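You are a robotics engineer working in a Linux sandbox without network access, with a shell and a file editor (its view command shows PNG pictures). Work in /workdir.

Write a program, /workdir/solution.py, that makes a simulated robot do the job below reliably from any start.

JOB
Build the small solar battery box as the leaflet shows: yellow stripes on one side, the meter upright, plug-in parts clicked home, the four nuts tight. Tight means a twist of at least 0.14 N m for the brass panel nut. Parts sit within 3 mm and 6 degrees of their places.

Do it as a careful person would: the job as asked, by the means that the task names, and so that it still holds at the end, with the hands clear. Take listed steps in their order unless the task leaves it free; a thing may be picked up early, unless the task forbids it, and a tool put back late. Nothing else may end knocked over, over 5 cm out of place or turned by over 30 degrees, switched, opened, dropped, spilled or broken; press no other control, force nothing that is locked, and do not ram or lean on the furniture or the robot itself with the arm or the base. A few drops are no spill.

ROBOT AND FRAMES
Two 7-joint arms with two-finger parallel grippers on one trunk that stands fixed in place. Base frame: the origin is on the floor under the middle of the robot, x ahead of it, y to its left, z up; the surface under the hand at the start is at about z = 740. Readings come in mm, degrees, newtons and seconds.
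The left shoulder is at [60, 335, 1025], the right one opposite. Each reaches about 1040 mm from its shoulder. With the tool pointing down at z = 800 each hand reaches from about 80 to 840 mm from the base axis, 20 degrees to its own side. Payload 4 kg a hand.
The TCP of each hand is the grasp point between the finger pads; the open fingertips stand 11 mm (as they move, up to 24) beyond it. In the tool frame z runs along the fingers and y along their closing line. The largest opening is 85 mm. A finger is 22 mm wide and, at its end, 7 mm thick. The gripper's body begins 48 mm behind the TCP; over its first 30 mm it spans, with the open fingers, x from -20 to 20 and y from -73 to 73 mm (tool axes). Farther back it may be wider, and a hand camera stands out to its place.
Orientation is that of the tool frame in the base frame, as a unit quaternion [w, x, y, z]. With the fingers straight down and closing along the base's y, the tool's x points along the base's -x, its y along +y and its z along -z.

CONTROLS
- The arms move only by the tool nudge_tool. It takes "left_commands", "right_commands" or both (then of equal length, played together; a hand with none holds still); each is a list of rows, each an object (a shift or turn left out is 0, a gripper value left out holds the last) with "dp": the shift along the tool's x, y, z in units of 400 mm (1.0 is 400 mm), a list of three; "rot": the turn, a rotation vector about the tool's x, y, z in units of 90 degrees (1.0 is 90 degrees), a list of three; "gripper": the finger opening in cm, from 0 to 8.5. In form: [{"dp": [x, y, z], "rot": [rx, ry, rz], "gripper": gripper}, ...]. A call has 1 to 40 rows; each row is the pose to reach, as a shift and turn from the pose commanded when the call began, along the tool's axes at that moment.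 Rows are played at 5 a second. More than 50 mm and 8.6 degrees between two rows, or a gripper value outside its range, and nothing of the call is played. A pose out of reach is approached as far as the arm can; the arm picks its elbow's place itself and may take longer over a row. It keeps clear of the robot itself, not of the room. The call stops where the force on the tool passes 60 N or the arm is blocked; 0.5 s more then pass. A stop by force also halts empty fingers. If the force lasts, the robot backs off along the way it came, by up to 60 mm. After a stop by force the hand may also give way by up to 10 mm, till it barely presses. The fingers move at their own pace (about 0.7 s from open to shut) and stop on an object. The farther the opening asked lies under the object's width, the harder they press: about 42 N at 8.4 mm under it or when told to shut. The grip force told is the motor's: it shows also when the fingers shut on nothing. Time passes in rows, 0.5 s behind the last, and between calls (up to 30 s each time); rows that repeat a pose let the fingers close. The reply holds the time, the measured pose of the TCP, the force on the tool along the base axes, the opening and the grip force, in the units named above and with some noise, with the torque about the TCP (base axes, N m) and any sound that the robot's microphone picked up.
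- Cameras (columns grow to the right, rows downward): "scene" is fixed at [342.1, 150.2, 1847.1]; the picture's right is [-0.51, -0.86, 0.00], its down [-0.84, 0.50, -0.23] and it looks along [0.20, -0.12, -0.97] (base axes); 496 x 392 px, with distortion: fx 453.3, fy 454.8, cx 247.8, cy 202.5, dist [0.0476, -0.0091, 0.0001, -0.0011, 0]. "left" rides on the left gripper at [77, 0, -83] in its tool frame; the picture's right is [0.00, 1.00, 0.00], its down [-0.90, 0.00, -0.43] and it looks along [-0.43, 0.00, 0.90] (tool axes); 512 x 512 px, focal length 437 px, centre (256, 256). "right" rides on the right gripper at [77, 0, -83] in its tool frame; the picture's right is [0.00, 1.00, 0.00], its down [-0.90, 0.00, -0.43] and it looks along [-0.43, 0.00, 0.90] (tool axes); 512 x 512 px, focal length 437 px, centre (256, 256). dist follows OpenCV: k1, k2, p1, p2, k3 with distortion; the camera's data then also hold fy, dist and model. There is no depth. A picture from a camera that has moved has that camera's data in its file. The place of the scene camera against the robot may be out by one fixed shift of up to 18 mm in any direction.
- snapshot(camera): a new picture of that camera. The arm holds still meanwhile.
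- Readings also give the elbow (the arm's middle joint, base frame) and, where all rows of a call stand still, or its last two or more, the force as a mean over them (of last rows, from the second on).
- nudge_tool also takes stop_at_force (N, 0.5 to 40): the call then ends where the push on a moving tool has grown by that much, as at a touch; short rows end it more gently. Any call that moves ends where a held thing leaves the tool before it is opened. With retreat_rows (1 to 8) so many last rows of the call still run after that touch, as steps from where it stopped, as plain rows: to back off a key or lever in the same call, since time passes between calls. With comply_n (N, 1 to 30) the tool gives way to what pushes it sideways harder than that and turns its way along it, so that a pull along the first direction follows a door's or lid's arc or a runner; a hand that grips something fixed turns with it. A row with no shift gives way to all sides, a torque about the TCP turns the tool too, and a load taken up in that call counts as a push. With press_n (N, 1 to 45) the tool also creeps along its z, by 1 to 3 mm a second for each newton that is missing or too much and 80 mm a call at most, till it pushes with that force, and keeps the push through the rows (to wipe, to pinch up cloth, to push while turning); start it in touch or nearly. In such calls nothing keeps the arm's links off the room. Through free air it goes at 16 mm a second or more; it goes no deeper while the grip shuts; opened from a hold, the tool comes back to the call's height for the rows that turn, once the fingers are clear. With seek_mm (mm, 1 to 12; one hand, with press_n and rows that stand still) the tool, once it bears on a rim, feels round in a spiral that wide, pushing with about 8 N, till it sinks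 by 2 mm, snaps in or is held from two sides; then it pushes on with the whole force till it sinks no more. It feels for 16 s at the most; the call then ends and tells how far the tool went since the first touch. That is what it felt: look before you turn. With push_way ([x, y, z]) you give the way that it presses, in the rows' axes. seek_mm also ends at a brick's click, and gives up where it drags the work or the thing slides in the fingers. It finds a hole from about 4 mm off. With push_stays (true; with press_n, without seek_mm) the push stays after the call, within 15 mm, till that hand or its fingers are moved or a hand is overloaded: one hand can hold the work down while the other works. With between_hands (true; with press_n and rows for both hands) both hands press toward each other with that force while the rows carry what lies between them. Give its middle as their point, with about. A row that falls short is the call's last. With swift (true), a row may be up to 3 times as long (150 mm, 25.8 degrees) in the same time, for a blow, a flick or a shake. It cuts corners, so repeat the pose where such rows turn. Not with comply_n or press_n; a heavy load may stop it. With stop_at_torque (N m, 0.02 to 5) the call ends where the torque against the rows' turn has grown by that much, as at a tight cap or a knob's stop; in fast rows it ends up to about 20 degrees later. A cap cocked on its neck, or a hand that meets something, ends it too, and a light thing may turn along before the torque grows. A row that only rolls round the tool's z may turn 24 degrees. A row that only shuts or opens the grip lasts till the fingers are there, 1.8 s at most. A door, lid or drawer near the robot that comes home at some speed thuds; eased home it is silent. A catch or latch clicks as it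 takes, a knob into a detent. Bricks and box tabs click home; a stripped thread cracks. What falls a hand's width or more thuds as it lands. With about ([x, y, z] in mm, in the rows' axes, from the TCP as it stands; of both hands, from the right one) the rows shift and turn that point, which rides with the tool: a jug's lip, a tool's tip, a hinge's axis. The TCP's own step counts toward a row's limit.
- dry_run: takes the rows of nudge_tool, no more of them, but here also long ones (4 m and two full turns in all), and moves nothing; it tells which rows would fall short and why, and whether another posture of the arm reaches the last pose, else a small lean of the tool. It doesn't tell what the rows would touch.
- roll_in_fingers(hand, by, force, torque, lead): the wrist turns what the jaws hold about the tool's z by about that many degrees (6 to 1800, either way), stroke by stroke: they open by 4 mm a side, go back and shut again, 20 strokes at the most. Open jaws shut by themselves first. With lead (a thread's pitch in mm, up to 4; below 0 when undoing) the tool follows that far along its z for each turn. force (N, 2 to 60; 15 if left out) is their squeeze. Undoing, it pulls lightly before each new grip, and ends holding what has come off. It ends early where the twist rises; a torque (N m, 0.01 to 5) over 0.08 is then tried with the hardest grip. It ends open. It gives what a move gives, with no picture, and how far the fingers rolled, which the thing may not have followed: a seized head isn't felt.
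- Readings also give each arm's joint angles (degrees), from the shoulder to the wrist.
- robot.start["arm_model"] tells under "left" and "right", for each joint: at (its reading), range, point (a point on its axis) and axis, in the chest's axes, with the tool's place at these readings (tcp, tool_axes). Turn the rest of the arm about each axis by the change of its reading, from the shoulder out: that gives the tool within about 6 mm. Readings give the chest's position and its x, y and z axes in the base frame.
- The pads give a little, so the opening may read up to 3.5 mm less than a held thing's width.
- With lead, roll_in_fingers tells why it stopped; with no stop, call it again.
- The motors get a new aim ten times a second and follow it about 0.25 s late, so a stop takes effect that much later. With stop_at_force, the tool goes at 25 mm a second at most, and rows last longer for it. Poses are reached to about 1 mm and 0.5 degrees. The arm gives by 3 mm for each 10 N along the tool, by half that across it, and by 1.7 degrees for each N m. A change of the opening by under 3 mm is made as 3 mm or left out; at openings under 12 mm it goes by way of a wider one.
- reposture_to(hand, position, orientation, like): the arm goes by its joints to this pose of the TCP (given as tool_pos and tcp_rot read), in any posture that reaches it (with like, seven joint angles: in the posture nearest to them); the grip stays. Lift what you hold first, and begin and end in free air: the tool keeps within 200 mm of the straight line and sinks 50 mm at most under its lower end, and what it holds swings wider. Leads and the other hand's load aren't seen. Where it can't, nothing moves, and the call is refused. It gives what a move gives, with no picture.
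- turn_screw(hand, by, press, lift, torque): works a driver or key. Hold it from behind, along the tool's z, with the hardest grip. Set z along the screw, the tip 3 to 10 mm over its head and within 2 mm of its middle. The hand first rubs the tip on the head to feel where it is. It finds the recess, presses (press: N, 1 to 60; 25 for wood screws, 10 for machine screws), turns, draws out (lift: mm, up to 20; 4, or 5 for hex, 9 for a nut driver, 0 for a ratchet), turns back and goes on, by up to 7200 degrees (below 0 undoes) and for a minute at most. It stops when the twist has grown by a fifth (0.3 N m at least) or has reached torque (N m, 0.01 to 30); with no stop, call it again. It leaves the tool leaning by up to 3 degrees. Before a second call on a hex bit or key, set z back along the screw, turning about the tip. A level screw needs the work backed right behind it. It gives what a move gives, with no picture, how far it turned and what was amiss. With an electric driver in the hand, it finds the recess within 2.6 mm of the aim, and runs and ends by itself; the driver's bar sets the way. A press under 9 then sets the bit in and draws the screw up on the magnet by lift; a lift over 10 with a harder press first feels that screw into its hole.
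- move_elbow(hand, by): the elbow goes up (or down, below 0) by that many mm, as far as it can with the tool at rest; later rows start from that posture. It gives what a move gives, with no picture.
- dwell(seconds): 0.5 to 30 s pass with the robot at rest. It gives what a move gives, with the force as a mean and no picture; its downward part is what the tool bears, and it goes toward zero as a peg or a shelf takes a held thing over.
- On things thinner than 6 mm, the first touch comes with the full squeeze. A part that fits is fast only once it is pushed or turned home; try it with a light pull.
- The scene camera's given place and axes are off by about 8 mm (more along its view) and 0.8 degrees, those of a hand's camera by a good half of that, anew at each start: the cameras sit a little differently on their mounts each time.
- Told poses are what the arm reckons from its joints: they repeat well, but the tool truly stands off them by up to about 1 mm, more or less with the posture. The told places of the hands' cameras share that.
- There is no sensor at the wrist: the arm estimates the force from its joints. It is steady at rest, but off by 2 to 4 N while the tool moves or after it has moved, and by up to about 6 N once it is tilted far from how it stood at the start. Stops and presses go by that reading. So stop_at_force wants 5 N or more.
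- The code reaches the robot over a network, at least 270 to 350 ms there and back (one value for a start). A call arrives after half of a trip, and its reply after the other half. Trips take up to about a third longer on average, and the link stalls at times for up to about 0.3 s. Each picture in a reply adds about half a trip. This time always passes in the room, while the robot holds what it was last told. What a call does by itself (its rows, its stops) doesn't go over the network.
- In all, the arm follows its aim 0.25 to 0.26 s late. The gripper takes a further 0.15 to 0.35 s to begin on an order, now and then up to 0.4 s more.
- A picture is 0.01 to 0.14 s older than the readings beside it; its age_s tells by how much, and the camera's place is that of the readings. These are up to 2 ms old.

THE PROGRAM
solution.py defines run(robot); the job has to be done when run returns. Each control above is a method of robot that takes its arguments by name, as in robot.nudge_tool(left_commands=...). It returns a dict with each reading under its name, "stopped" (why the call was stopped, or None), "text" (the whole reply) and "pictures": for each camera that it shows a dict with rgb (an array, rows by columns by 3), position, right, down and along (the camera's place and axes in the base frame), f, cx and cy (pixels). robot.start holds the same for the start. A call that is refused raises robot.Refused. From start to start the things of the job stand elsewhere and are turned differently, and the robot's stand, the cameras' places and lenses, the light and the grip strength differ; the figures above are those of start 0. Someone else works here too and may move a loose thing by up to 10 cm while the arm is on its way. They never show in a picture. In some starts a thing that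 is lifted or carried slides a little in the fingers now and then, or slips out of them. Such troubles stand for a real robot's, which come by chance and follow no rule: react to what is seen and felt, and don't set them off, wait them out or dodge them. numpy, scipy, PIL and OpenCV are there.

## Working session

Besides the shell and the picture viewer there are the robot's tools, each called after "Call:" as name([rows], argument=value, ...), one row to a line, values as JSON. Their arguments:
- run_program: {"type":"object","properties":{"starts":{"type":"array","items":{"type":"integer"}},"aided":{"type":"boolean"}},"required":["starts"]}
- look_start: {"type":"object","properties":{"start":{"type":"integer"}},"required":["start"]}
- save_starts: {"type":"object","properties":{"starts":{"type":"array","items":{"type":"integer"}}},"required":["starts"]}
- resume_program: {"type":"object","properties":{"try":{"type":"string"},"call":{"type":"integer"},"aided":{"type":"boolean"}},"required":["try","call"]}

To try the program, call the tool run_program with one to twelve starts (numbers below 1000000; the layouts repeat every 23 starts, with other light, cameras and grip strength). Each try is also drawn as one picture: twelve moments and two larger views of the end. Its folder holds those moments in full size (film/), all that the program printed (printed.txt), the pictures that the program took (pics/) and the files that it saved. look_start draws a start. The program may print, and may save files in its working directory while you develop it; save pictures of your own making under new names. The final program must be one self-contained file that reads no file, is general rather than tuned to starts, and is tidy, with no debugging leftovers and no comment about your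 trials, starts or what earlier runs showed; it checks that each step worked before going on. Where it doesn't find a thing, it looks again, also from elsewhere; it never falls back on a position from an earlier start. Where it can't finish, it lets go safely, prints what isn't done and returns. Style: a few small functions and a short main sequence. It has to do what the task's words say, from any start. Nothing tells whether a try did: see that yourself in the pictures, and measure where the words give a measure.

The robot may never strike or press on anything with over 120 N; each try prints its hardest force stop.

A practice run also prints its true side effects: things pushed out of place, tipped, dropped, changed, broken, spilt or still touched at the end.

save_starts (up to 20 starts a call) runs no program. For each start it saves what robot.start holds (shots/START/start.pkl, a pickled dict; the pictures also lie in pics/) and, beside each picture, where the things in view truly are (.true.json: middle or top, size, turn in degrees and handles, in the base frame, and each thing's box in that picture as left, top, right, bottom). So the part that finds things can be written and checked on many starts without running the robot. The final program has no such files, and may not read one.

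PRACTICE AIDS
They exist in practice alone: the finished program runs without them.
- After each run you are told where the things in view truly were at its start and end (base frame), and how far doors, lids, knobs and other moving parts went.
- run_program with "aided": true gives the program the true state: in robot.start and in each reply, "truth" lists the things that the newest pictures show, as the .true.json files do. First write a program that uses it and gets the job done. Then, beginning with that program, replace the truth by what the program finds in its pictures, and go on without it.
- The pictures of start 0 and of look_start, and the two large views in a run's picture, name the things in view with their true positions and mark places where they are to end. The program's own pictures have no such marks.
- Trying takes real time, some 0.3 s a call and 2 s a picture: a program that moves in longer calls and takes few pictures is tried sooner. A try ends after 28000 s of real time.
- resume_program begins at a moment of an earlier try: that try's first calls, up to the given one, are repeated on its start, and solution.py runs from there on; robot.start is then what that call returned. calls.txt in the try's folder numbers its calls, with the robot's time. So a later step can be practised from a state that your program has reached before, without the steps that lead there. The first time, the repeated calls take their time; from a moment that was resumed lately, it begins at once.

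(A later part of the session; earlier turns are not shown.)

```bash
cd /workdir && ls && cat build.sh && cat src/a_geometry.py src/b_models.py
```

```text
ba.py
ba2.py
ba3.py
build.sh
dbg.py
dev.py
geo.py
he.pkl
hef.pkl
lib0.py
lst.py
m1.py
m2.py
m3.py
m4.py
m5.py
meas.py
mkviews.py
mounts.pkl
ortho.py
pics
plan_t.py
runs
sheet.py
shots
solution.py
src
start0
t1.py
t2.py
t3.py
t4.py
t5.py
t6.py
t7.py
t8.py
tail.py
views0.pkl
x1.py
x2.py
#!/bin/bash
# build.sh [extra files]: concatenates the sources into solution.py
cd /workdir; python3 - "$@" <<'PY'
import glob,sys
parts=[open(f).read().strip('\n') for f in sorted(glob.glob('src/*.py'))+sys.argv[1:]]
open('solution.py','w').write('\n\n\n'.join(parts)+'\n')
PY
python3 -m pyflakes solution.py 2>/dev/null; python3 -c "import ast;ast.parse(open('solution.py').read())"
"""Builds the small solar battery box in the order of its leaflet.

Lengths are in mm, angles in degrees. A pose is a 4 x 4 matrix. The frame of a thing has x to
the right and y to the back as the leaflet shows it, and its origin in the face that it rests on.
"""
from dataclasses import dataclass, field, replace
from functools import cache
from itertools import product

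import cv2
import numpy as np
from numpy.linalg import inv, norm
from scipy.optimize import least_squares
from scipy.spatial.transform import Rotation

TABLE = 740.0


class Failed(Exception):
    """A step could not be done."""


# ---------------------------------------------------------------- poses

def pose(x=0.0, y=0.0, z=0.0, yaw=0.0):
    return motion([x, y, z, 0, 0, yaw])


def motion(twist):
    """The pose made of a shift and a rotation vector."""
    out = np.eye(4)
    out[:3, :3] = Rotation.from_rotvec(twist[3:], degrees=True).as_matrix()
    out[:3, 3] = twist[:3]
    return out


def twist_of(frame):
    return np.r_[frame[:3, 3], Rotation.from_matrix(frame[:3, :3]).as_rotvec(degrees=True)]


def apply(frame, points):
    return np.asarray(points, float) @ frame[:3, :3].T + frame[:3, 3]


def yaw_of(frame):
    """The turn about the vertical, taken from the y axis, so that a lean about y leaves it alone."""
    return np.degrees(np.arctan2(-frame[0, 1], frame[1, 1]))


def tilt_of(frame):
    return np.degrees(np.arccos(np.clip(frame[2, 2], -1, 1)))


def raised(frame, height):
    return pose(z=height) @ frame


def wrapped(angle, middle=0.0):
    return (angle - middle + 180) % 360 - 180 + middle


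# ---------------------------------------------------------------- what the things look like
# An outline has one row for each sample of an edge: its point, its direction, and the side
# from which it can be seen.

UP = (0, 0, 1)


def line(start, end, facing=UP, step=3.0):
    start, end = np.array(start, float), np.array(end, float)
    length = norm(end - start)
    way, margin = (end - start) / length, min(1.5, length / 4)
    along = np.linspace(margin, length - margin, max(2, int(length / step)))
    return np.array([[*(start + s * way), *way, *facing] for s in along])


def rect(x, y, z, width, depth, outward=0, step=3.0):
    """A level rectangle, seen from above (outward 0), only on its near side (1) or far side (-1)."""
    corners = [(x + a * width / 2, y + b * depth / 2, z) for a, b in ((-1, -1), (1, -1), (1, 1), (-1, 1))]
    normals = np.array([(0, -1, 0), (1, 0, 0), (0, 1, 0), (-1, 0, 0)])
    return np.vstack([line(corners[k], corners[(k + 1) % 4], outward * normals[k] if outward else UP, step)
                      for k in range(4)])


def ring(x, y, z, diameter, outward=0, step=2.0):
    angle = np.linspace(0, 2 * np.pi, max(12, int(np.pi * diameter / step)), endpoint=False)
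    radial = np.c_[np.cos(angle), np.sin(angle), 0 * angle]
    facing = outward * radial if outward else np.tile(UP, (len(angle), 1))
    return np.c_[[x, y, z] + radial * diameter / 2, np.cross(UP, radial), facing]


def block(width, depth, height, bevel=0.3, step=2.0):
    """The silhouette of a box."""
    return np.vstack([rect(0, 0, height - bevel, width - 2 * bevel, depth - 2 * bevel, -1, step),
                      rect(0, 0, bevel, width - 2 * bevel, depth - 2 * bevel, 1, step)])


def drum(diameter, height, bevel=0.3):
    """The silhouette of a cylinder."""
    return np.vstack([ring(0, 0, height - bevel, diameter - 2 * bevel, -1),
                      ring(0, 0, bevel, diameter - 2 * bevel, 1)])


def moved(frame, outline):
    turn = frame[:3, :3].T
    return np.c_[apply(frame, outline[:, :3]), outline[:, 3:6] @ turn, outline[:, 6:] @ turn]


def solid(x, y, bottom, width, depth, height):
    """A box that stands in the way of sight or fingers: its pose and half its size."""
    return pose(x, y, bottom + height / 2), np.array([width, depth, height]) / 2


def carried(frame, solids):
    return [(frame @ place, half) for place, half in solids]


@dataclass(eq=False)
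class Thing:
    name: str
    size: tuple                                   # width, depth, height above the face it rests on
    outline: np.ndarray
    colours: list = field(default_factory=list)   # (colour, x, y, z) of telling spots
    solids: list = field(default_factory=list)    # what hides parts of its own outline
    bulk: list = field(default_factory=list)      # what the fingers must keep off
    turns: tuple = (0,)                           # turns that fit its seat as well; () if all do
    peg: float = 0.0                              # how far it goes into its seat
    seat: tuple = None                            # where it belongs: the host's name, x, y, z
    closings: tuple = (0, 90)                     # how the fingers may close on it: 0 is along x
    tips: float = 2.0                             # height of the fingertips when it is held
    at: np.ndarray = None                         # pose when last seen
    host: str = None                              # what it rides on now
    place: np.ndarray = None                      # its pose on that host


RIM, BOARD, LID, TRAY_TOP = 76.0, 30.0, 4.0, 18.0
STUDS = [(97, 57), (-97, -57), (-97, 57), (97, -57)]
LABELS = [(-42, 18, 30), (3, 18, 30), (46, 19, 20), (66, -10, 26), (94, -10, 18),
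          (-40, -19, 38), (16, -20, 34), (54, -21, 34)]
HOLES = [(-42, 44, 28.6), (46, 44, 28.6), (66, 4, 10.6), (93, 4, 10.6),
         (-40, -40, 16.6), (16, -40, 16.6), (54, -40, 16.6)] + [(x, y, 6) for x, y in STUDS]


def housing_model():
    board = [(31, -6, 5.2, 19.2), (31, -43, 5.2, 19.2), (40, -6, 2, 15), (40, -43, 2, 15),
             (60, 36, 30.6, 6.6), (83, -14, 14.6, 10.6)]
    outline = [rect(0, 0, RIM - 0.4, 219.2, 139.2, -1, step=7), rect(0, 0, RIM - 0.4, 219.2, 139.2, 1, step=14),
               line((22, -64, BOARD), (22, 64, BOARD), step=6)]
    outline += [rect(x, y, BOARD, width, depth, step=2) for x, y, width, depth in board]
    outline += [rect(x, -35, 55.8, 13.4, 13.4) for x in (-76, -4)]
    solids = [solid(0, y, 0, 219, 2, RIM - 2) for y in (-68, 68)] + [solid(x, 0, 0, 2, 139, RIM - 2) for x in (-108, 108)]
    solids += [solid(x, y, 0, 17, 17, RIM - 2) for x, y in STUDS]
    colours = [('green', x, y, BOARD) for x in (50, 70) for y in (-30, 10, 55)] + [('red', -76, -39, 56)]
    bulk = [solid(0, y, 0, 220, 3, RIM) for y in (-68.5, 68.5)] + [solid(x, 0, 0, 3, 140, RIM) for x in (-108.5, 108.5)]
    bulk += [solid(x, y, 0, *size) for x, y in STUDS for size in ((17, 17, RIM), (5, 5, RIM + 14))]
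    bulk += [solid(x, -35, 0, 13, 13, 56) for x in (-76, -4)] + [solid(65, 0, 0, 86, 134, BOARD)]
    return Thing('housing', (220, 140, RIM), np.vstack(outline), colours, solids, bulk)


def tray_model():
    colours = [('wood', x, y, TRAY_TOP) for x in (-60, 60) for y in (25, 145)]
    return Thing('tray', (260, 224, TRAY_TOP), rect(10, 88, TRAY_TOP, 260, 224, step=8), colours,
                 bulk=[solid(10, 88, 0, 260, 224, TRAY_TOP)])


def panel_model():
    outline = [rect(0, -63, LID + 0.1, 160.2, 7.2, step=5), rect(0, 0, LID - 0.2, 219.6, 139.6, -1, step=10),
               rect(3, 44, LID, 13.6, 19.6)]
    outline += [rect(x, y, LID + 0.1, width + 0.2, 7.2) for x, y, width in LABELS]
    outline += [ring(x, y, LID, diameter, step=4) for x, y, diameter in HOLES]
    colours = [('yellow', x, -63, LID) for x in (-60, 0, 60)] + [('green', x, 30, LID) for x in (-80, 80)]
    return Thing('panel', (82, 13, 34), np.vstack(outline), colours, [solid(0, 0, LID, 83, 14, 30)],
                 [solid(0, 0, 0, 220, 140, LID), solid(0, 0, LID, 82, 13, 30)], peg=14, seat=('housing', 0, 0, RIM), closings=(90,), tips=10)


def battery_model():
    outline = [block(97, 43, 52, 0.5, step=4), rect(-36, -12, 52.2, 18, 17, step=2), rect(36, -12, 52.2, 18, 17, step=2)]
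    colours = [('red', x, -8, 52) for x in (-41, -36, -31)] + [('grey', x, 8, 52) for x in (-30, 0, 30)]
    return Thing('battery', (97, 43, 52), np.vstack(outline), colours, bulk=[solid(0, 0, 0, 97, 43, 52)],
                 peg=8, seat=('housing', -40, 17, 5), closings=(90,), tips=31)


def link_model(name, colour, x):
    outline = [block(14, 54, 15), rect(0, 0, 15, 6.5, 2, step=1.5)]
    if colour == 'red':
        outline.append(rect(0, 0, 15, 2, 6.5, step=1.5))
    colours = [(colour, 0, y, 15) for y in (-22, -10, 10, 22)]
    return Thing(name, (14, 54, 15), np.vstack(outline), colours, bulk=[solid(0, 0, 0, 14, 54, 15)],
                 turns=(0, 180), peg=6, seat=('housing', x, -15, 57), tips=3)


def insert_model(name, colour, size, outline, peg, stock, seat, turns, closings=(0, 90), tips=2.0):
    spots = [(colour, side * size[0] / 3, 0, size[2]) for side in (-1, 1)]
    return Thing(name, size, np.vstack(outline), spots, [], [solid(0, 0, 0, *size)], turns, peg, seat, closings, tips,
                 host='tray', place=pose(*stock, TRAY_TOP))


def kit():
    """All parts of the box, in the order of the leaflet."""
    dial = ring(0, 0, 11, 31.2)
    meter = [drum(37, 11, 0.6), dial[dial[:, 1] > -4], line((-14, -5, 11), (14, -5, 11), step=1.5)]
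    usb = [drum(35, 11, 0.6)] + [rect(0, y, 11, 14.8, 6, step=1.5) for y in (-4.5, 4.5)]
    rocker = [block(17, 24, 11), rect(0, 0, 13.5, 11.6, 19, -1, step=2)]
    jack = [drum(22, 12, 0.5), ring(0, 0, 12, 10.2, step=1.2)]
    lamp = [drum(13, 12), ring(0, 0, 13.5, 8, -1)]
    nut = [drum(19.6, 13.6), ring(0, 0, 13.6, 5.3)]
    fuse = [block(6, 19, 17.5, 0.2, step=1.5)]
    once, twice, any_way = (0,), (0, 180), ()

    def board(x, y):
        return 'housing', x, y, BOARD

    def panel(x, y):
        return 'panel', x, y, LID

    return [
        battery_model(), link_model('black link', 'grey', -4), link_model('red link', 'red', -76),
        insert_model('relay', 'grey', (24, 24, 25), [block(24, 24, 25)], 8, (110, 173), board(83, -14), once, tips=8),
        insert_model('controller', 'blue', (50, 24, 28), [block(50, 24, 28)], 8, (-70, 110), board(60, 36), once, tips=11),
        insert_model('orange fuse', 'orange', (6, 19, 17.5), fuse, 7, (-90, 54), board(40, -43), twice, (0,), 6),
        insert_model('purple fuse', 'purple', (6, 19, 17.5), fuse, 7, (30, 54), board(40, -6), twice, (0,), 6),
        panel_model(),
        *(insert_model(f'nut {k + 1}', 'yellow', (20, 20, 14), nut, 10, (x, 0), panel(*stud), any_way, tips=3)
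          for k, (x, stud) in enumerate(zip((30, -30, -90, 90), STUDS))),
        insert_model('usb socket', 'teal', (35, 35, 11), usb, 12, (-15, 173), panel(46, 44), once),
        insert_model('rocker', 'red', (17, 24, 14), rocker, 12, (52, 173), panel(3, 44), once),
        insert_model('meter', 'grey', (37, 37, 11), meter, 12, (-85, 173), panel(-42, 44), once),
        insert_model('white jack', 'grey', (22, 22, 12), jack, 12, (11, 114), panel(54, -40), any_way),
        insert_model('black jack', 'grey', (22, 22, 12), jack, 12, (118, 114), panel(16, -40), any_way),
        insert_model('yellow jack', 'yellow', (22, 22, 12), jack, 12, (64, 114), panel(-40, -40), any_way),
        insert_model('blue lamp', 'blue', (13, 13, 14), lamp, 12, (-30, 54), panel(93, 4), any_way),
        insert_model('green lamp', 'green', (13, 13, 14), lamp, 12, (90, 54), panel(66, 4), any_way)]


def laden(thing, riders):
    """The look of a thing with the parts that ride on it."""
    outline, solids = thing.outline, list(thing.solids)
    for part in riders:
        width, depth, height = part.size
        outline = outline[(abs(apply(inv(part.place), outline[:, :3])) > [width / 2, depth / 2, 1]).any(1)]
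        solids += carried(part.place, [solid(0, 0, 0, 0.7 * width, 0.7 * depth, height - 3)])
    outline = np.vstack([outline] + [moved(part.place, part.outline) for part in riders])
    return replace(thing, outline=outline, solids=solids)
```

```bash
cd /workdir && cat src/c_vision.py
```

```text
# ---------------------------------------------------------------- seeing

CAMERA = motion([77, 0, -83, 0, -25.5, 0]) @ pose(yaw=90)
PAD_PITCH = -0.21   # the pads do not stand quite square to the tool
HUES = {'red': (-18, 14), 'orange': (12, 34), 'wood': (20, 50), 'yellow': (32, 62), 'green': (65, 170),
        'teal': (165, 200), 'blue': (200, 250), 'purple': (250, 310)}


def fingertip(gap):
    """How far the fingertips stand beyond the TCP at this opening."""
    return np.sqrt(57.5 ** 2 - (gap / 2 - 5.7) ** 2) - 32.8


def finger_solids(gap, margin=0.0):
    tip = fingertip(gap)
    return [(place, half + margin) for side in (-1, 1) for place, half in (
        solid(0, side * (gap / 2 + 3.5), tip - 38, 22, 7, 38),
        solid(0, side * (gap / 2 + 10), tip - 42, 16, 6, 36),
        solid(0, side * (gap / 2 + 13), tip - 75, 39, 36, 37))]


def pad_outline(gap):
    """The edges of both finger pads, in the tool's frame."""
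    tip, edges, seen = fingertip(gap), [], (1, 0, 0)
    for side in (-1, 1):
        face, inner, outer = (side * (gap / 2 + offset) for offset in (0.15, 1.62, 6.75))
        edges += [line((11.2, y, tip - 35), (11.2, y, tip - 5), seen, 2.5) for y in (inner, outer)]
        edges += [line((11.2, inner, z), (11.2, outer, z), seen, 0.8) for z in (tip - 3.3, tip - 37.5)]
        edges.append(line((-10.73, face, tip - 35), (-10.73, face, tip - 6), seen, 2.5))
        if gap > 40:
            edges.append(line((-7, face, tip), (7, face, tip), seen, 1.4))
    return np.vstack(edges)


class View:
    """A picture, the pose of its camera, and the solids that may stand in its way."""

    def __init__(self, picture, camera, solids=()):
        self.image = cv2.GaussianBlur(picture['rgb'].astype(np.float32), (0, 0), 0.7)
        self.focal, self.centre = picture['f'], np.array([picture['cx'], picture['cy']]) - 0.5
        self.camera, self.solids = camera, list(solids)

    def project(self, points):
        local = (points - self.camera[:3, 3]) @ self.camera[:3, :3]
        return local[..., :2] / np.maximum(local[..., 2:], 1.0) * self.focal + self.centre

    def sample(self, pixels):
        pixels = pixels.astype(np.float32)
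        return cv2.remap(self.image, pixels[..., 0], pixels[..., 1], cv2.INTER_CUBIC, borderMode=cv2.BORDER_REPLICATE)

    def in_sight(self, points, solids=()):
        """Which points lie in the picture with no solid in front of them."""
        pixels = self.project(points)
        clear = (pixels > 5).all(1) & (pixels < np.array(self.image.shape[1::-1]) - 6).all(1)
        for frame, half in self.solids + list(solids):
            back = inv(frame)
            eye = apply(back, self.camera[:3, 3])
            way = apply(back, points) - eye + 1e-9
            near, far = (-np.sign(way) * half - eye) / way, (np.sign(way) * half - eye) / way
            clear &= (near.max(1) > far.min(1)) | (near.max(1) > 0.995)
        return clear

    def shown(self, outline, solids=()):
        """The samples of an outline that can be seen from here."""
        facing = ((self.camera[:3, 3] - outline[:, :3]) * outline[:, 6:]).sum(1) > 0
        return facing & self.in_sight(outline[:, :3], solids)

    def trace(self, outline):
        """The outline in the picture: its pixels, and the directions along and across it."""
        pixels = self.project(outline[:, :3])
        along = self.project(outline[:, :3] + 0.1 * outline[:, 3:6]) - pixels
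        along /= norm(along, axis=1, keepdims=True) + 1e-12
        return pixels, along, along[:, ::-1] * [1, -1]

    def contrast(self, outline, shifts):
        """For each shift of the outline, how clearly the picture changes across it."""
        pixels, across = self.project(outline[:, :3] + shifts[:, None]), 1.5 * self.trace(outline)[2]
        return np.sqrt(norm(self.sample(pixels + across) - self.sample(pixels - across), axis=2)).sum(1)

    def edges(self, outline, reach):
        """For each sample: the nearest clear edge across it, its normal, and a weight."""
        pixels, along, across = self.trace(outline)
        steps = np.arange(-reach - 1, reach + 1.01, 0.5)
        profile = np.mean([self.sample((pixels + side * along)[:, None] + across[:, None] * steps[:, None])
                           for side in (-1.2, 0, 1.2)], 0)
        slope, steps = norm(profile[:, 2:] - profile[:, :-2], axis=2), steps[2:-2]
        before, here, after = slope[:, :-2], slope[:, 1:-1], slope[:, 2:]
        merit = here * (here > before) * (here >= after) * np.exp(-0.5 * (steps / reach) ** 2)
        best = np.arange(len(pixels)), merit.argmax(1)
        bend = np.minimum(before[best] - 2 * here[best] + after[best], -1e-6)
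        offset = steps[best[1]] + np.clip(0.25 * (before[best] - after[best]) / bend, -0.25, 0.25)
        weight = np.clip((merit[best] - 3) / 8, 0, 1)
        return pixels + across * offset[:, None], across, weight

    def has_colour(self, colour, pixels):
        hue, saturation, _ = np.moveaxis(cv2.cvtColor(np.clip(self.sample(pixels), 0, 255), cv2.COLOR_RGB2HSV), -1, 0)
        if colour == 'grey':
            return saturation < 0.35
        low, high = HUES[colour]
        return ((hue - low) % 360 < high - low) & (saturation > (0.15 if colour == 'green' else 0.3))


LEVEL = (5, 5, 1.5, 0, 0, 5)


def fit(view, thing, guess, slack=LEVEL, reaches=(6, 4, 2.5, 1.5)):
    """Fits the thing's outline to the picture's edges. Returns its pose and the share of edges found.

    slack tells how far each shift and turn, in the thing's own axes, may be off; 0 holds it fixed.
    """
    slack = np.array(slack, float)
    free, twist, share = slack > 0, np.zeros(6), 0.0

    def misses(values):
        twist[free] = values
        gaps = ((view.project(apply(guess @ motion(twist), points)) - found) * across).sum(1) * weight
        return np.r_[gaps / (1 + (3 * gaps / reach) ** 2) ** 0.4, values / slack[free]]

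    for reach in reaches:
        frame = guess @ motion(twist)
        outline = moved(frame, thing.outline)
        shown = view.shown(outline, carried(frame, thing.solids))
        if shown.sum() < 12:
            return guess, 0.0
        points = thing.outline[shown, :3]
        found, across, weight = view.edges(outline[shown], reach)
        twist[free] = least_squares(misses, twist[free]).x
        gaps = ((view.project(apply(guess @ motion(twist), points)) - found) * across).sum(1)
        share = np.mean((abs(gaps) < 1.2) & (weight > 0.1))
    return guess @ motion(twist), share


def colour_share(view, thing, frame):
    """The share of the thing's telling spots that have their colour, of those in sight."""
    spots = apply(frame, [spot[1:] for spot in thing.colours])
    seen = view.in_sight(spots, carried(frame, thing.solids))
    hits = [view.has_colour(spot[0], view.project(point)[None, None])[0, 0] for spot, point in zip(thing.colours, spots)]
    return np.mean(np.array(hits)[seen]) if seen.any() else 0.0


def edge_map(view, xs, ys, z, cell):
    """The picture laid out on the level z: each edge as a complex number of twice its direction."""
    grid = np.stack(np.broadcast_arrays(xs[:, None], ys[None, :], z), -1)
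    image = np.sqrt(np.clip(view.sample(view.project(grid)), 0, 255) + 8)
    image = cv2.GaussianBlur(image, (0, 0), 0.7)
    slope = cv2.Sobel(image, -1, 0, 1) + 1j * cv2.Sobel(image, -1, 1, 0)
    energy = (abs(slope) ** 2).sum(2)
    doubled = -(slope ** 2).sum(2) / (energy + 12) * view.in_sight(grid.reshape(-1, 3)).reshape(energy.shape)
    return doubled[::cell, ::cell].astype(np.complex64)


def search(view, thing, middle, radius, yaws=None, count=4):
    """The likeliest poses of a thing that stands upright within radius of the middle."""
    span = norm(thing.outline[:, :2], axis=1).max()
    cell = float(np.clip(span / 25, 0.8, 3.0))
    pad, size = int(span / cell) + 2, 2 * int(radius / cell) + 1
    axis = (np.arange(2 * (size + 2 * pad)) / 2 - pad - size // 2) * cell
    xs, ys = middle[0] + axis, middle[1] + axis
    outline = thing.outline[thing.outline[:, 2] > 2]
    outline = outline[::1 + len(outline) // 160]
    levels = np.round(outline[:, 2] / 3) * 3
    maps = {z: edge_map(view, xs, ys, middle[2] + z, 2) for z in set(levels)}
    tints = {}
    for colour, _, _, z in thing.colours:
        grid = np.stack(np.broadcast_arrays(xs[::2, None], ys[None, ::2], middle[2] + z), -1)
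        tints[colour, z] = view.has_colour(colour, view.project(grid)).astype(np.float32)

    def window(layer, point):
        i, j = np.round(point[:2] / cell).astype(int) + pad
        return layer[i:i + size, j:j + size]

    if yaws is None:
        yaws = np.arange(0, 360 / len(thing.turns), np.degrees(1.5 * cell / span)) if thing.turns else [0]
    ranked = []
    for yaw in yaws:
        turned = moved(pose(yaw=yaw), outline)
        score = sum(window(maps[z], row) * np.complex64((row[3] - 1j * row[4]) ** 2) for z, row in zip(levels, turned)).real
        tint = sum(window(tints[spot[0], spot[3]], apply(pose(yaw=yaw), spot[1:])) for spot in thing.colours)
        score = score * (0.25 + tint / len(thing.colours))
        for _ in range(count if len(yaws) < count else 1):
            i, j = np.unravel_index(score.argmax(), score.shape)
            ranked.append((score[i, j], pose(xs[2 * (i + pad)], ys[2 * (j + pad)], middle[2], yaw)))
            score[max(i - 4, 0):i + 5, max(j - 4, 0):j + 5] = 0
    best = []
    for _, frame in sorted(ranked, key=lambda entry: -entry[0]):
        steps = [twist_of(inv(other) @ frame) for other in best]
        if len(best) < count and all(norm(step[:2]) > 3 * cell or abs(step[5]) > 20 for step in steps):
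            best.append(frame)
    return best


def camera_mount(shots):
    """The camera's true pose on the tool, from (opening, picture) pairs that show the finger pads."""
    views = [(pad_outline(gap), View(picture, CAMERA)) for gap, picture in shots]

    def mount(twist):
        return pose(*twist[:3]) @ CAMERA @ motion([0, 0, 0, *twist[3:]])

    def from_mount(twist):
        for _, view in views:
            view.camera = mount(twist)
        return views

    def misses(twist, edges):
        return np.concatenate([((view.project(outline[:, :3]) - found) * across).sum(1) * weight
                               for (outline, view), (found, across, weight) in zip(from_mount(twist), edges)])

    def refined(twist):
        for reach in (5, 4, 3, 2, 1.5):
            edges = [view.edges(outline, reach) for outline, view in from_mount(twist)]
            twist = least_squares(misses, twist, args=(edges,), loss='cauchy', f_scale=reach / 4).x
        gaps = misses(twist, edges)
        return np.mean((abs(gaps) < 0.8) & (gaps != 0)), twist

    sideways, starts = np.array(list(product(np.arange(-12, 12.1, 0.4), repeat=2))), []
    for z in range(-14, 15, 2):
        shifts = np.c_[sideways, np.full(len(sideways), z)]
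        support = sum(view.contrast(outline, -shifts) for outline, view in from_mount(np.zeros(6)))
        starts.append((support.max(), np.r_[shifts[support.argmax()], 0, 0, 0]))
    starts.sort(key=lambda start: -start[0])
    share, twist = max((refined(start) for _, start in starts[:4]), key=lambda result: result[0])
    return mount(twist + [0, 0, 0, PAD_PITCH, 0, 0]), share
```

```bash
cd /workdir && cat src/d_hand.py src/e_bench.py
```

```text
# ---------------------------------------------------------------- the hands

TRAVEL = TABLE + 190


def tool_pose(x, y, z, yaw, lean=0.0):
    """The tool pointing down. At yaw 0 its camera is toward -x; a lean moves the wrist the same way."""
    return pose(x, y, z, yaw) @ motion([0, 0, 0, 0, 180 - lean, 0])


@cache
def hand_points(gap):
    """Points all over the fingers, the gripper's body and the camera."""
    points = []
    for place, half in finger_solids(gap) + [solid(0, 0, -120, 60, 90, 65), solid(77, 0, -100, 44, 50, 36)]:
        axes = [np.linspace(-size, size, count) for size, count in zip(half, (5, 7, 5))]
        points.append(apply(place, np.stack(np.meshgrid(*axes), -1).reshape(-1, 3)))
    return np.vstack(points)


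def clearance(tool, gap, solids):
    """The least distance between the hand and the solids; below 0 where it would go into one."""
    points = apply(tool, hand_points(gap))
    near = [(place, half) for place, half in solids if norm(place[:3, 3] - tool[:3, 3]) < norm(half) + 150]
    return min([(abs((points - place[:3, 3]) @ place[:3, :3]) - half).max(1).min() for place, half in near] + [99])


class Hand:
    """One arm with its gripper and camera."""

    def __init__(self, robot, side):
        self.robot, self.side, self.reading = robot, side, robot.start
        self.sign = 1 if side == 'left' else -1
        self.shoulder = np.array([60, 335 * self.sign, 1025])
        self.mount = CAMERA
        self.load = self.hold = None   # the part in the fingers, and its pose in the tool's frame

    @property
    def tool(self):
        w, x, y, z = self.reading[self.side + '_tcp_rot']
        frame = pose(*self.reading[self.side + '_tool_pos'])
        frame[:3, :3] = Rotation.from_quat([x, y, z, w]).as_matrix()
        return frame

    @property
    def gap(self):
        return self.reading[self.side + '_finger_gap']

    def yaw(self, tool):
        """The tool's yaw, counted within the range of the wrist."""
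        return wrapped(yaw_of(tool), 150 * self.sign)

    def spare(self, tool):
        """How much farther the arm could stretch from this pose."""
        return 725 - norm(apply(tool, [0, 0, -310]) - self.shoulder)

    def reaches(self, tool):
        return self.spare(tool) >= 0 and abs(self.yaw(tool) - 150 * self.sign) < 160

    def drawn_in(self, tool):
        """The pose, brought toward the shoulder as far as reach demands."""
        way = self.shoulder[:2] - apply(tool, [0, 0, -310])[:2]
        while self.spare(tool) < 0:
            tool = pose(*(2 * way / norm(way))) @ tool
        return tool

    def path(self, start, end, step):
        turn = self.yaw(end) - self.yaw(start)
        rest = twist_of(inv(start) @ pose(yaw=-turn) @ end)[3:]
        shift = end[:3, 3] - start[:3, 3]
        count = int(max(norm(shift) / step, (abs(turn) + norm(rest)) / 8)) + 1
        return [pose(*(start[:3, 3] + share * shift), share * turn) @ pose(*-start[:3, 3]) @ start @ motion([0, 0, 0, *(share * rest)])
                for share in np.arange(1, count + 1) / count]

    def nudge(self, poses, gap=None, **options):
        twists = [twist_of(inv(self.tool) @ frame) for frame in poses]
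        rows = [{'dp': list(twist[:3] / 400), 'rot': list(twist[3:] / 90)} for twist in twists]
        if gap is not None:
            rows = [dict(row, gripper=float(np.clip(gap, 0, 85)) / 10) for row in rows]
        self.reading = self.robot.nudge_tool(**{self.side + '_commands': rows}, **options)
        return not self.reading['stopped']

    def move(self, *targets, gap=None, step=45, **options):
        """Goes through the targets in straight lines. Returns False if something stopped it."""
        stops = [self.tool, *targets]
        poses = [frame for start, end in zip(stops, targets) for frame in self.path(start, end, step)]
        return all(self.nudge(poses[k:k + 36], gap, **options) for k in range(0, len(poses), 36))

    def travel(self, target, gap=None):
        """Goes to the target by way of a height that clears everything on the table."""
        ends = [self.drawn_in(raised(end, max(0, TRAVEL - end[2, 3]))) for end in (self.tool, target)]
        self.move(*ends, target, gap=gap)

    def grip(self, gap):
        self.nudge([self.tool] * 2, gap)

    def press(self, force, rows=3, **options):
        """Pushes straight down."""
        self.nudge([self.tool] * rows, press_n=force, push_way=list(-self.tool[2, :3]), **options)

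    def view(self, solids=()):
        picture = self.robot.snapshot(camera=self.side)['pictures'][self.side]
        tool = self.tool
        tool[:3, :3] = np.c_[picture['right'], picture['down'], picture['along']] @ CAMERA[:3, :3].T
        return View(picture, tool @ self.mount, carried(tool, finger_solids(self.gap, 1.2)) + list(solids))

    def over(self, point, yaw, distance, lean=0.0):
        """The tool's pose from which the camera looks at the point."""
        tool = tool_pose(0, 0, 0, yaw, lean)
        return self.drawn_in(pose(*(point - apply(tool @ CAMERA, [0, -0.1 * distance, distance]))) @ tool)

    def calibrate(self):
        for yaw in (60, 90, 120):
            self.move(tool_pose(420, 330 * self.sign, 1000, yaw * self.sign))
            shots = []
            for gap in (85, 45, 15):
                self.grip(gap)
                shots.append((self.gap, self.robot.snapshot(camera=self.side)['pictures'][self.side]))
            self.mount, share = camera_mount(shots)
            if share > 0.8:
                return
        raise Failed(f'the {self.side} camera does not show the finger pads clearly')

    def park(self):
        self.travel(tool_pose(400, 450 * self.sign, 1000, self.yaw(self.tool)))
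# ---------------------------------------------------------------- the bench

@dataclass
class Way:
    hand: Hand
    grasp: np.ndarray   # the tool's pose in the part's frame
    width: float
    goal: np.ndarray


def grasps(part):
    """The tool's poses in the part's frame, each with the width it grips and its lean."""
    for closing, side, lean in product(part.closings, (90, 270), range(-24, 25, 3)):
        width = part.size[closing // 90]
        tips = tool_pose(0, 0, part.tips + 11 * abs(np.sin(np.radians(lean))), closing + side, lean)
        yield tips @ pose(z=-fingertip(width)), width, lean


class Bench:
    """The hands, the things, and what is known of where they are."""

    def __init__(self, robot):
        self.hands = [Hand(robot, 'left'), Hand(robot, 'right')]
        self.parts = kit()
        self.things = {thing.name: thing for thing in [housing_model(), tray_model(), *self.parts]}
        self.busy = None

    def where(self, thing):
        return self.where(self.things[thing.host]) @ thing.place if thing.host else thing.at

    def seat_of(self, part):
        return self.where(self.things[part.seat[0]]) @ pose(*part.seat[1:])

    def model(self, thing):
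        return laden(thing, [part for part in self.parts if part.host == thing.name])

    def note(self, thing, frame):
        """Remembers where a thing was seen; what it is fixed to has gone with it."""
        if thing.host:
            self.note(self.things[thing.host], frame @ inv(thing.place))
        else:
            thing.at = frame

    def use(self, hand):
        if self.busy not in (None, hand):
            self.busy.park()
        self.busy = hand

    def see(self, view, thing):
        """Fits the thing near where it was last seen."""
        model = self.model(thing)
        frame, share = fit(view, model, self.where(thing))
        if share > 0.58:
            self.note(thing, frame)
        return share > 0.58 or self.spot(view, thing, self.where(thing)[:3, 3], 110, 0.3)

    def spot(self, view, thing, middle, radius, whole=0.6):
        """Searches a picture for a thing."""
        model = self.model(thing)
        fits = [fit(view, model, guess) for guess in search(view, model, middle, radius)]
        fits = [(share, frame) for frame, share in fits if colour_share(view, model, frame) > 0.6
                and view.in_sight(apply(frame, model.outline[:, :3])).mean() > whole]
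        share, frame = max(fits, key=lambda entry: entry[0], default=(0, None))
        if share > 0.72:
            self.note(thing, frame)
        return share > 0.72

    def survey(self, things):
        """Looks over the table, from place to place, till all the things are found."""
        missing = list(things)
        for x, y in ((560, 380), (560, 130), (660, -180), (480, 520), (480, 0), (700, 250), (660, -60), (660, -330)):
            hand = self.hands[y < -50]
            self.use(hand)
            middle = np.array([x, y, TABLE])
            hand.travel(hand.over(middle, 12 * hand.sign, 380, -15), gap=85)
            view = hand.view()
            missing = [thing for thing in missing if not self.spot(view, thing, middle, 220)]
            if not missing:
                return
        raise Failed('cannot find ' + ', '.join(thing.name for thing in missing))

    def obstacles(self, part):
        return [box for thing in self.things.values() if thing is not part for box in carried(self.where(thing), thing.bulk)]

    def plan(self, part, start, goals):
        """The best way to bring a part from its start to one of the goals with one grip, or None."""
        options, solids = [], self.obstacles(part)
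        for hand, goal, (grasp, width, lean) in product(self.hands, goals, grasps(part)):
            ends = start @ grasp, goal @ grasp
            if all(hand.reaches(raised(end, lift)) for end in ends for lift in (0, 40)):
                cost = abs(lean) + width / 10 + 3 * (hand is not self.busy) + sum(abs(hand.yaw(end) - 160 * hand.sign) for end in ends) / 90
                options.append((cost, Way(hand, grasp, width, goal)))
        best, least = None, np.inf
        for cost, way in sorted(options, key=lambda option: option[0]):
            if cost >= least:
                break
            room = min(clearance(start @ way.grasp, way.width + 10, solids), clearance(way.goal @ way.grasp, way.width + 4, solids))
            cost += 4 * max(0, 1.5 - room)
            if room > -0.5 and cost < least:
                best, least = way, cost
        return best

    def seats(self, part):
        return [self.seat_of(part) @ pose(yaw=turn) for turn in part.turns or (0, 90, 180, 270)]
```

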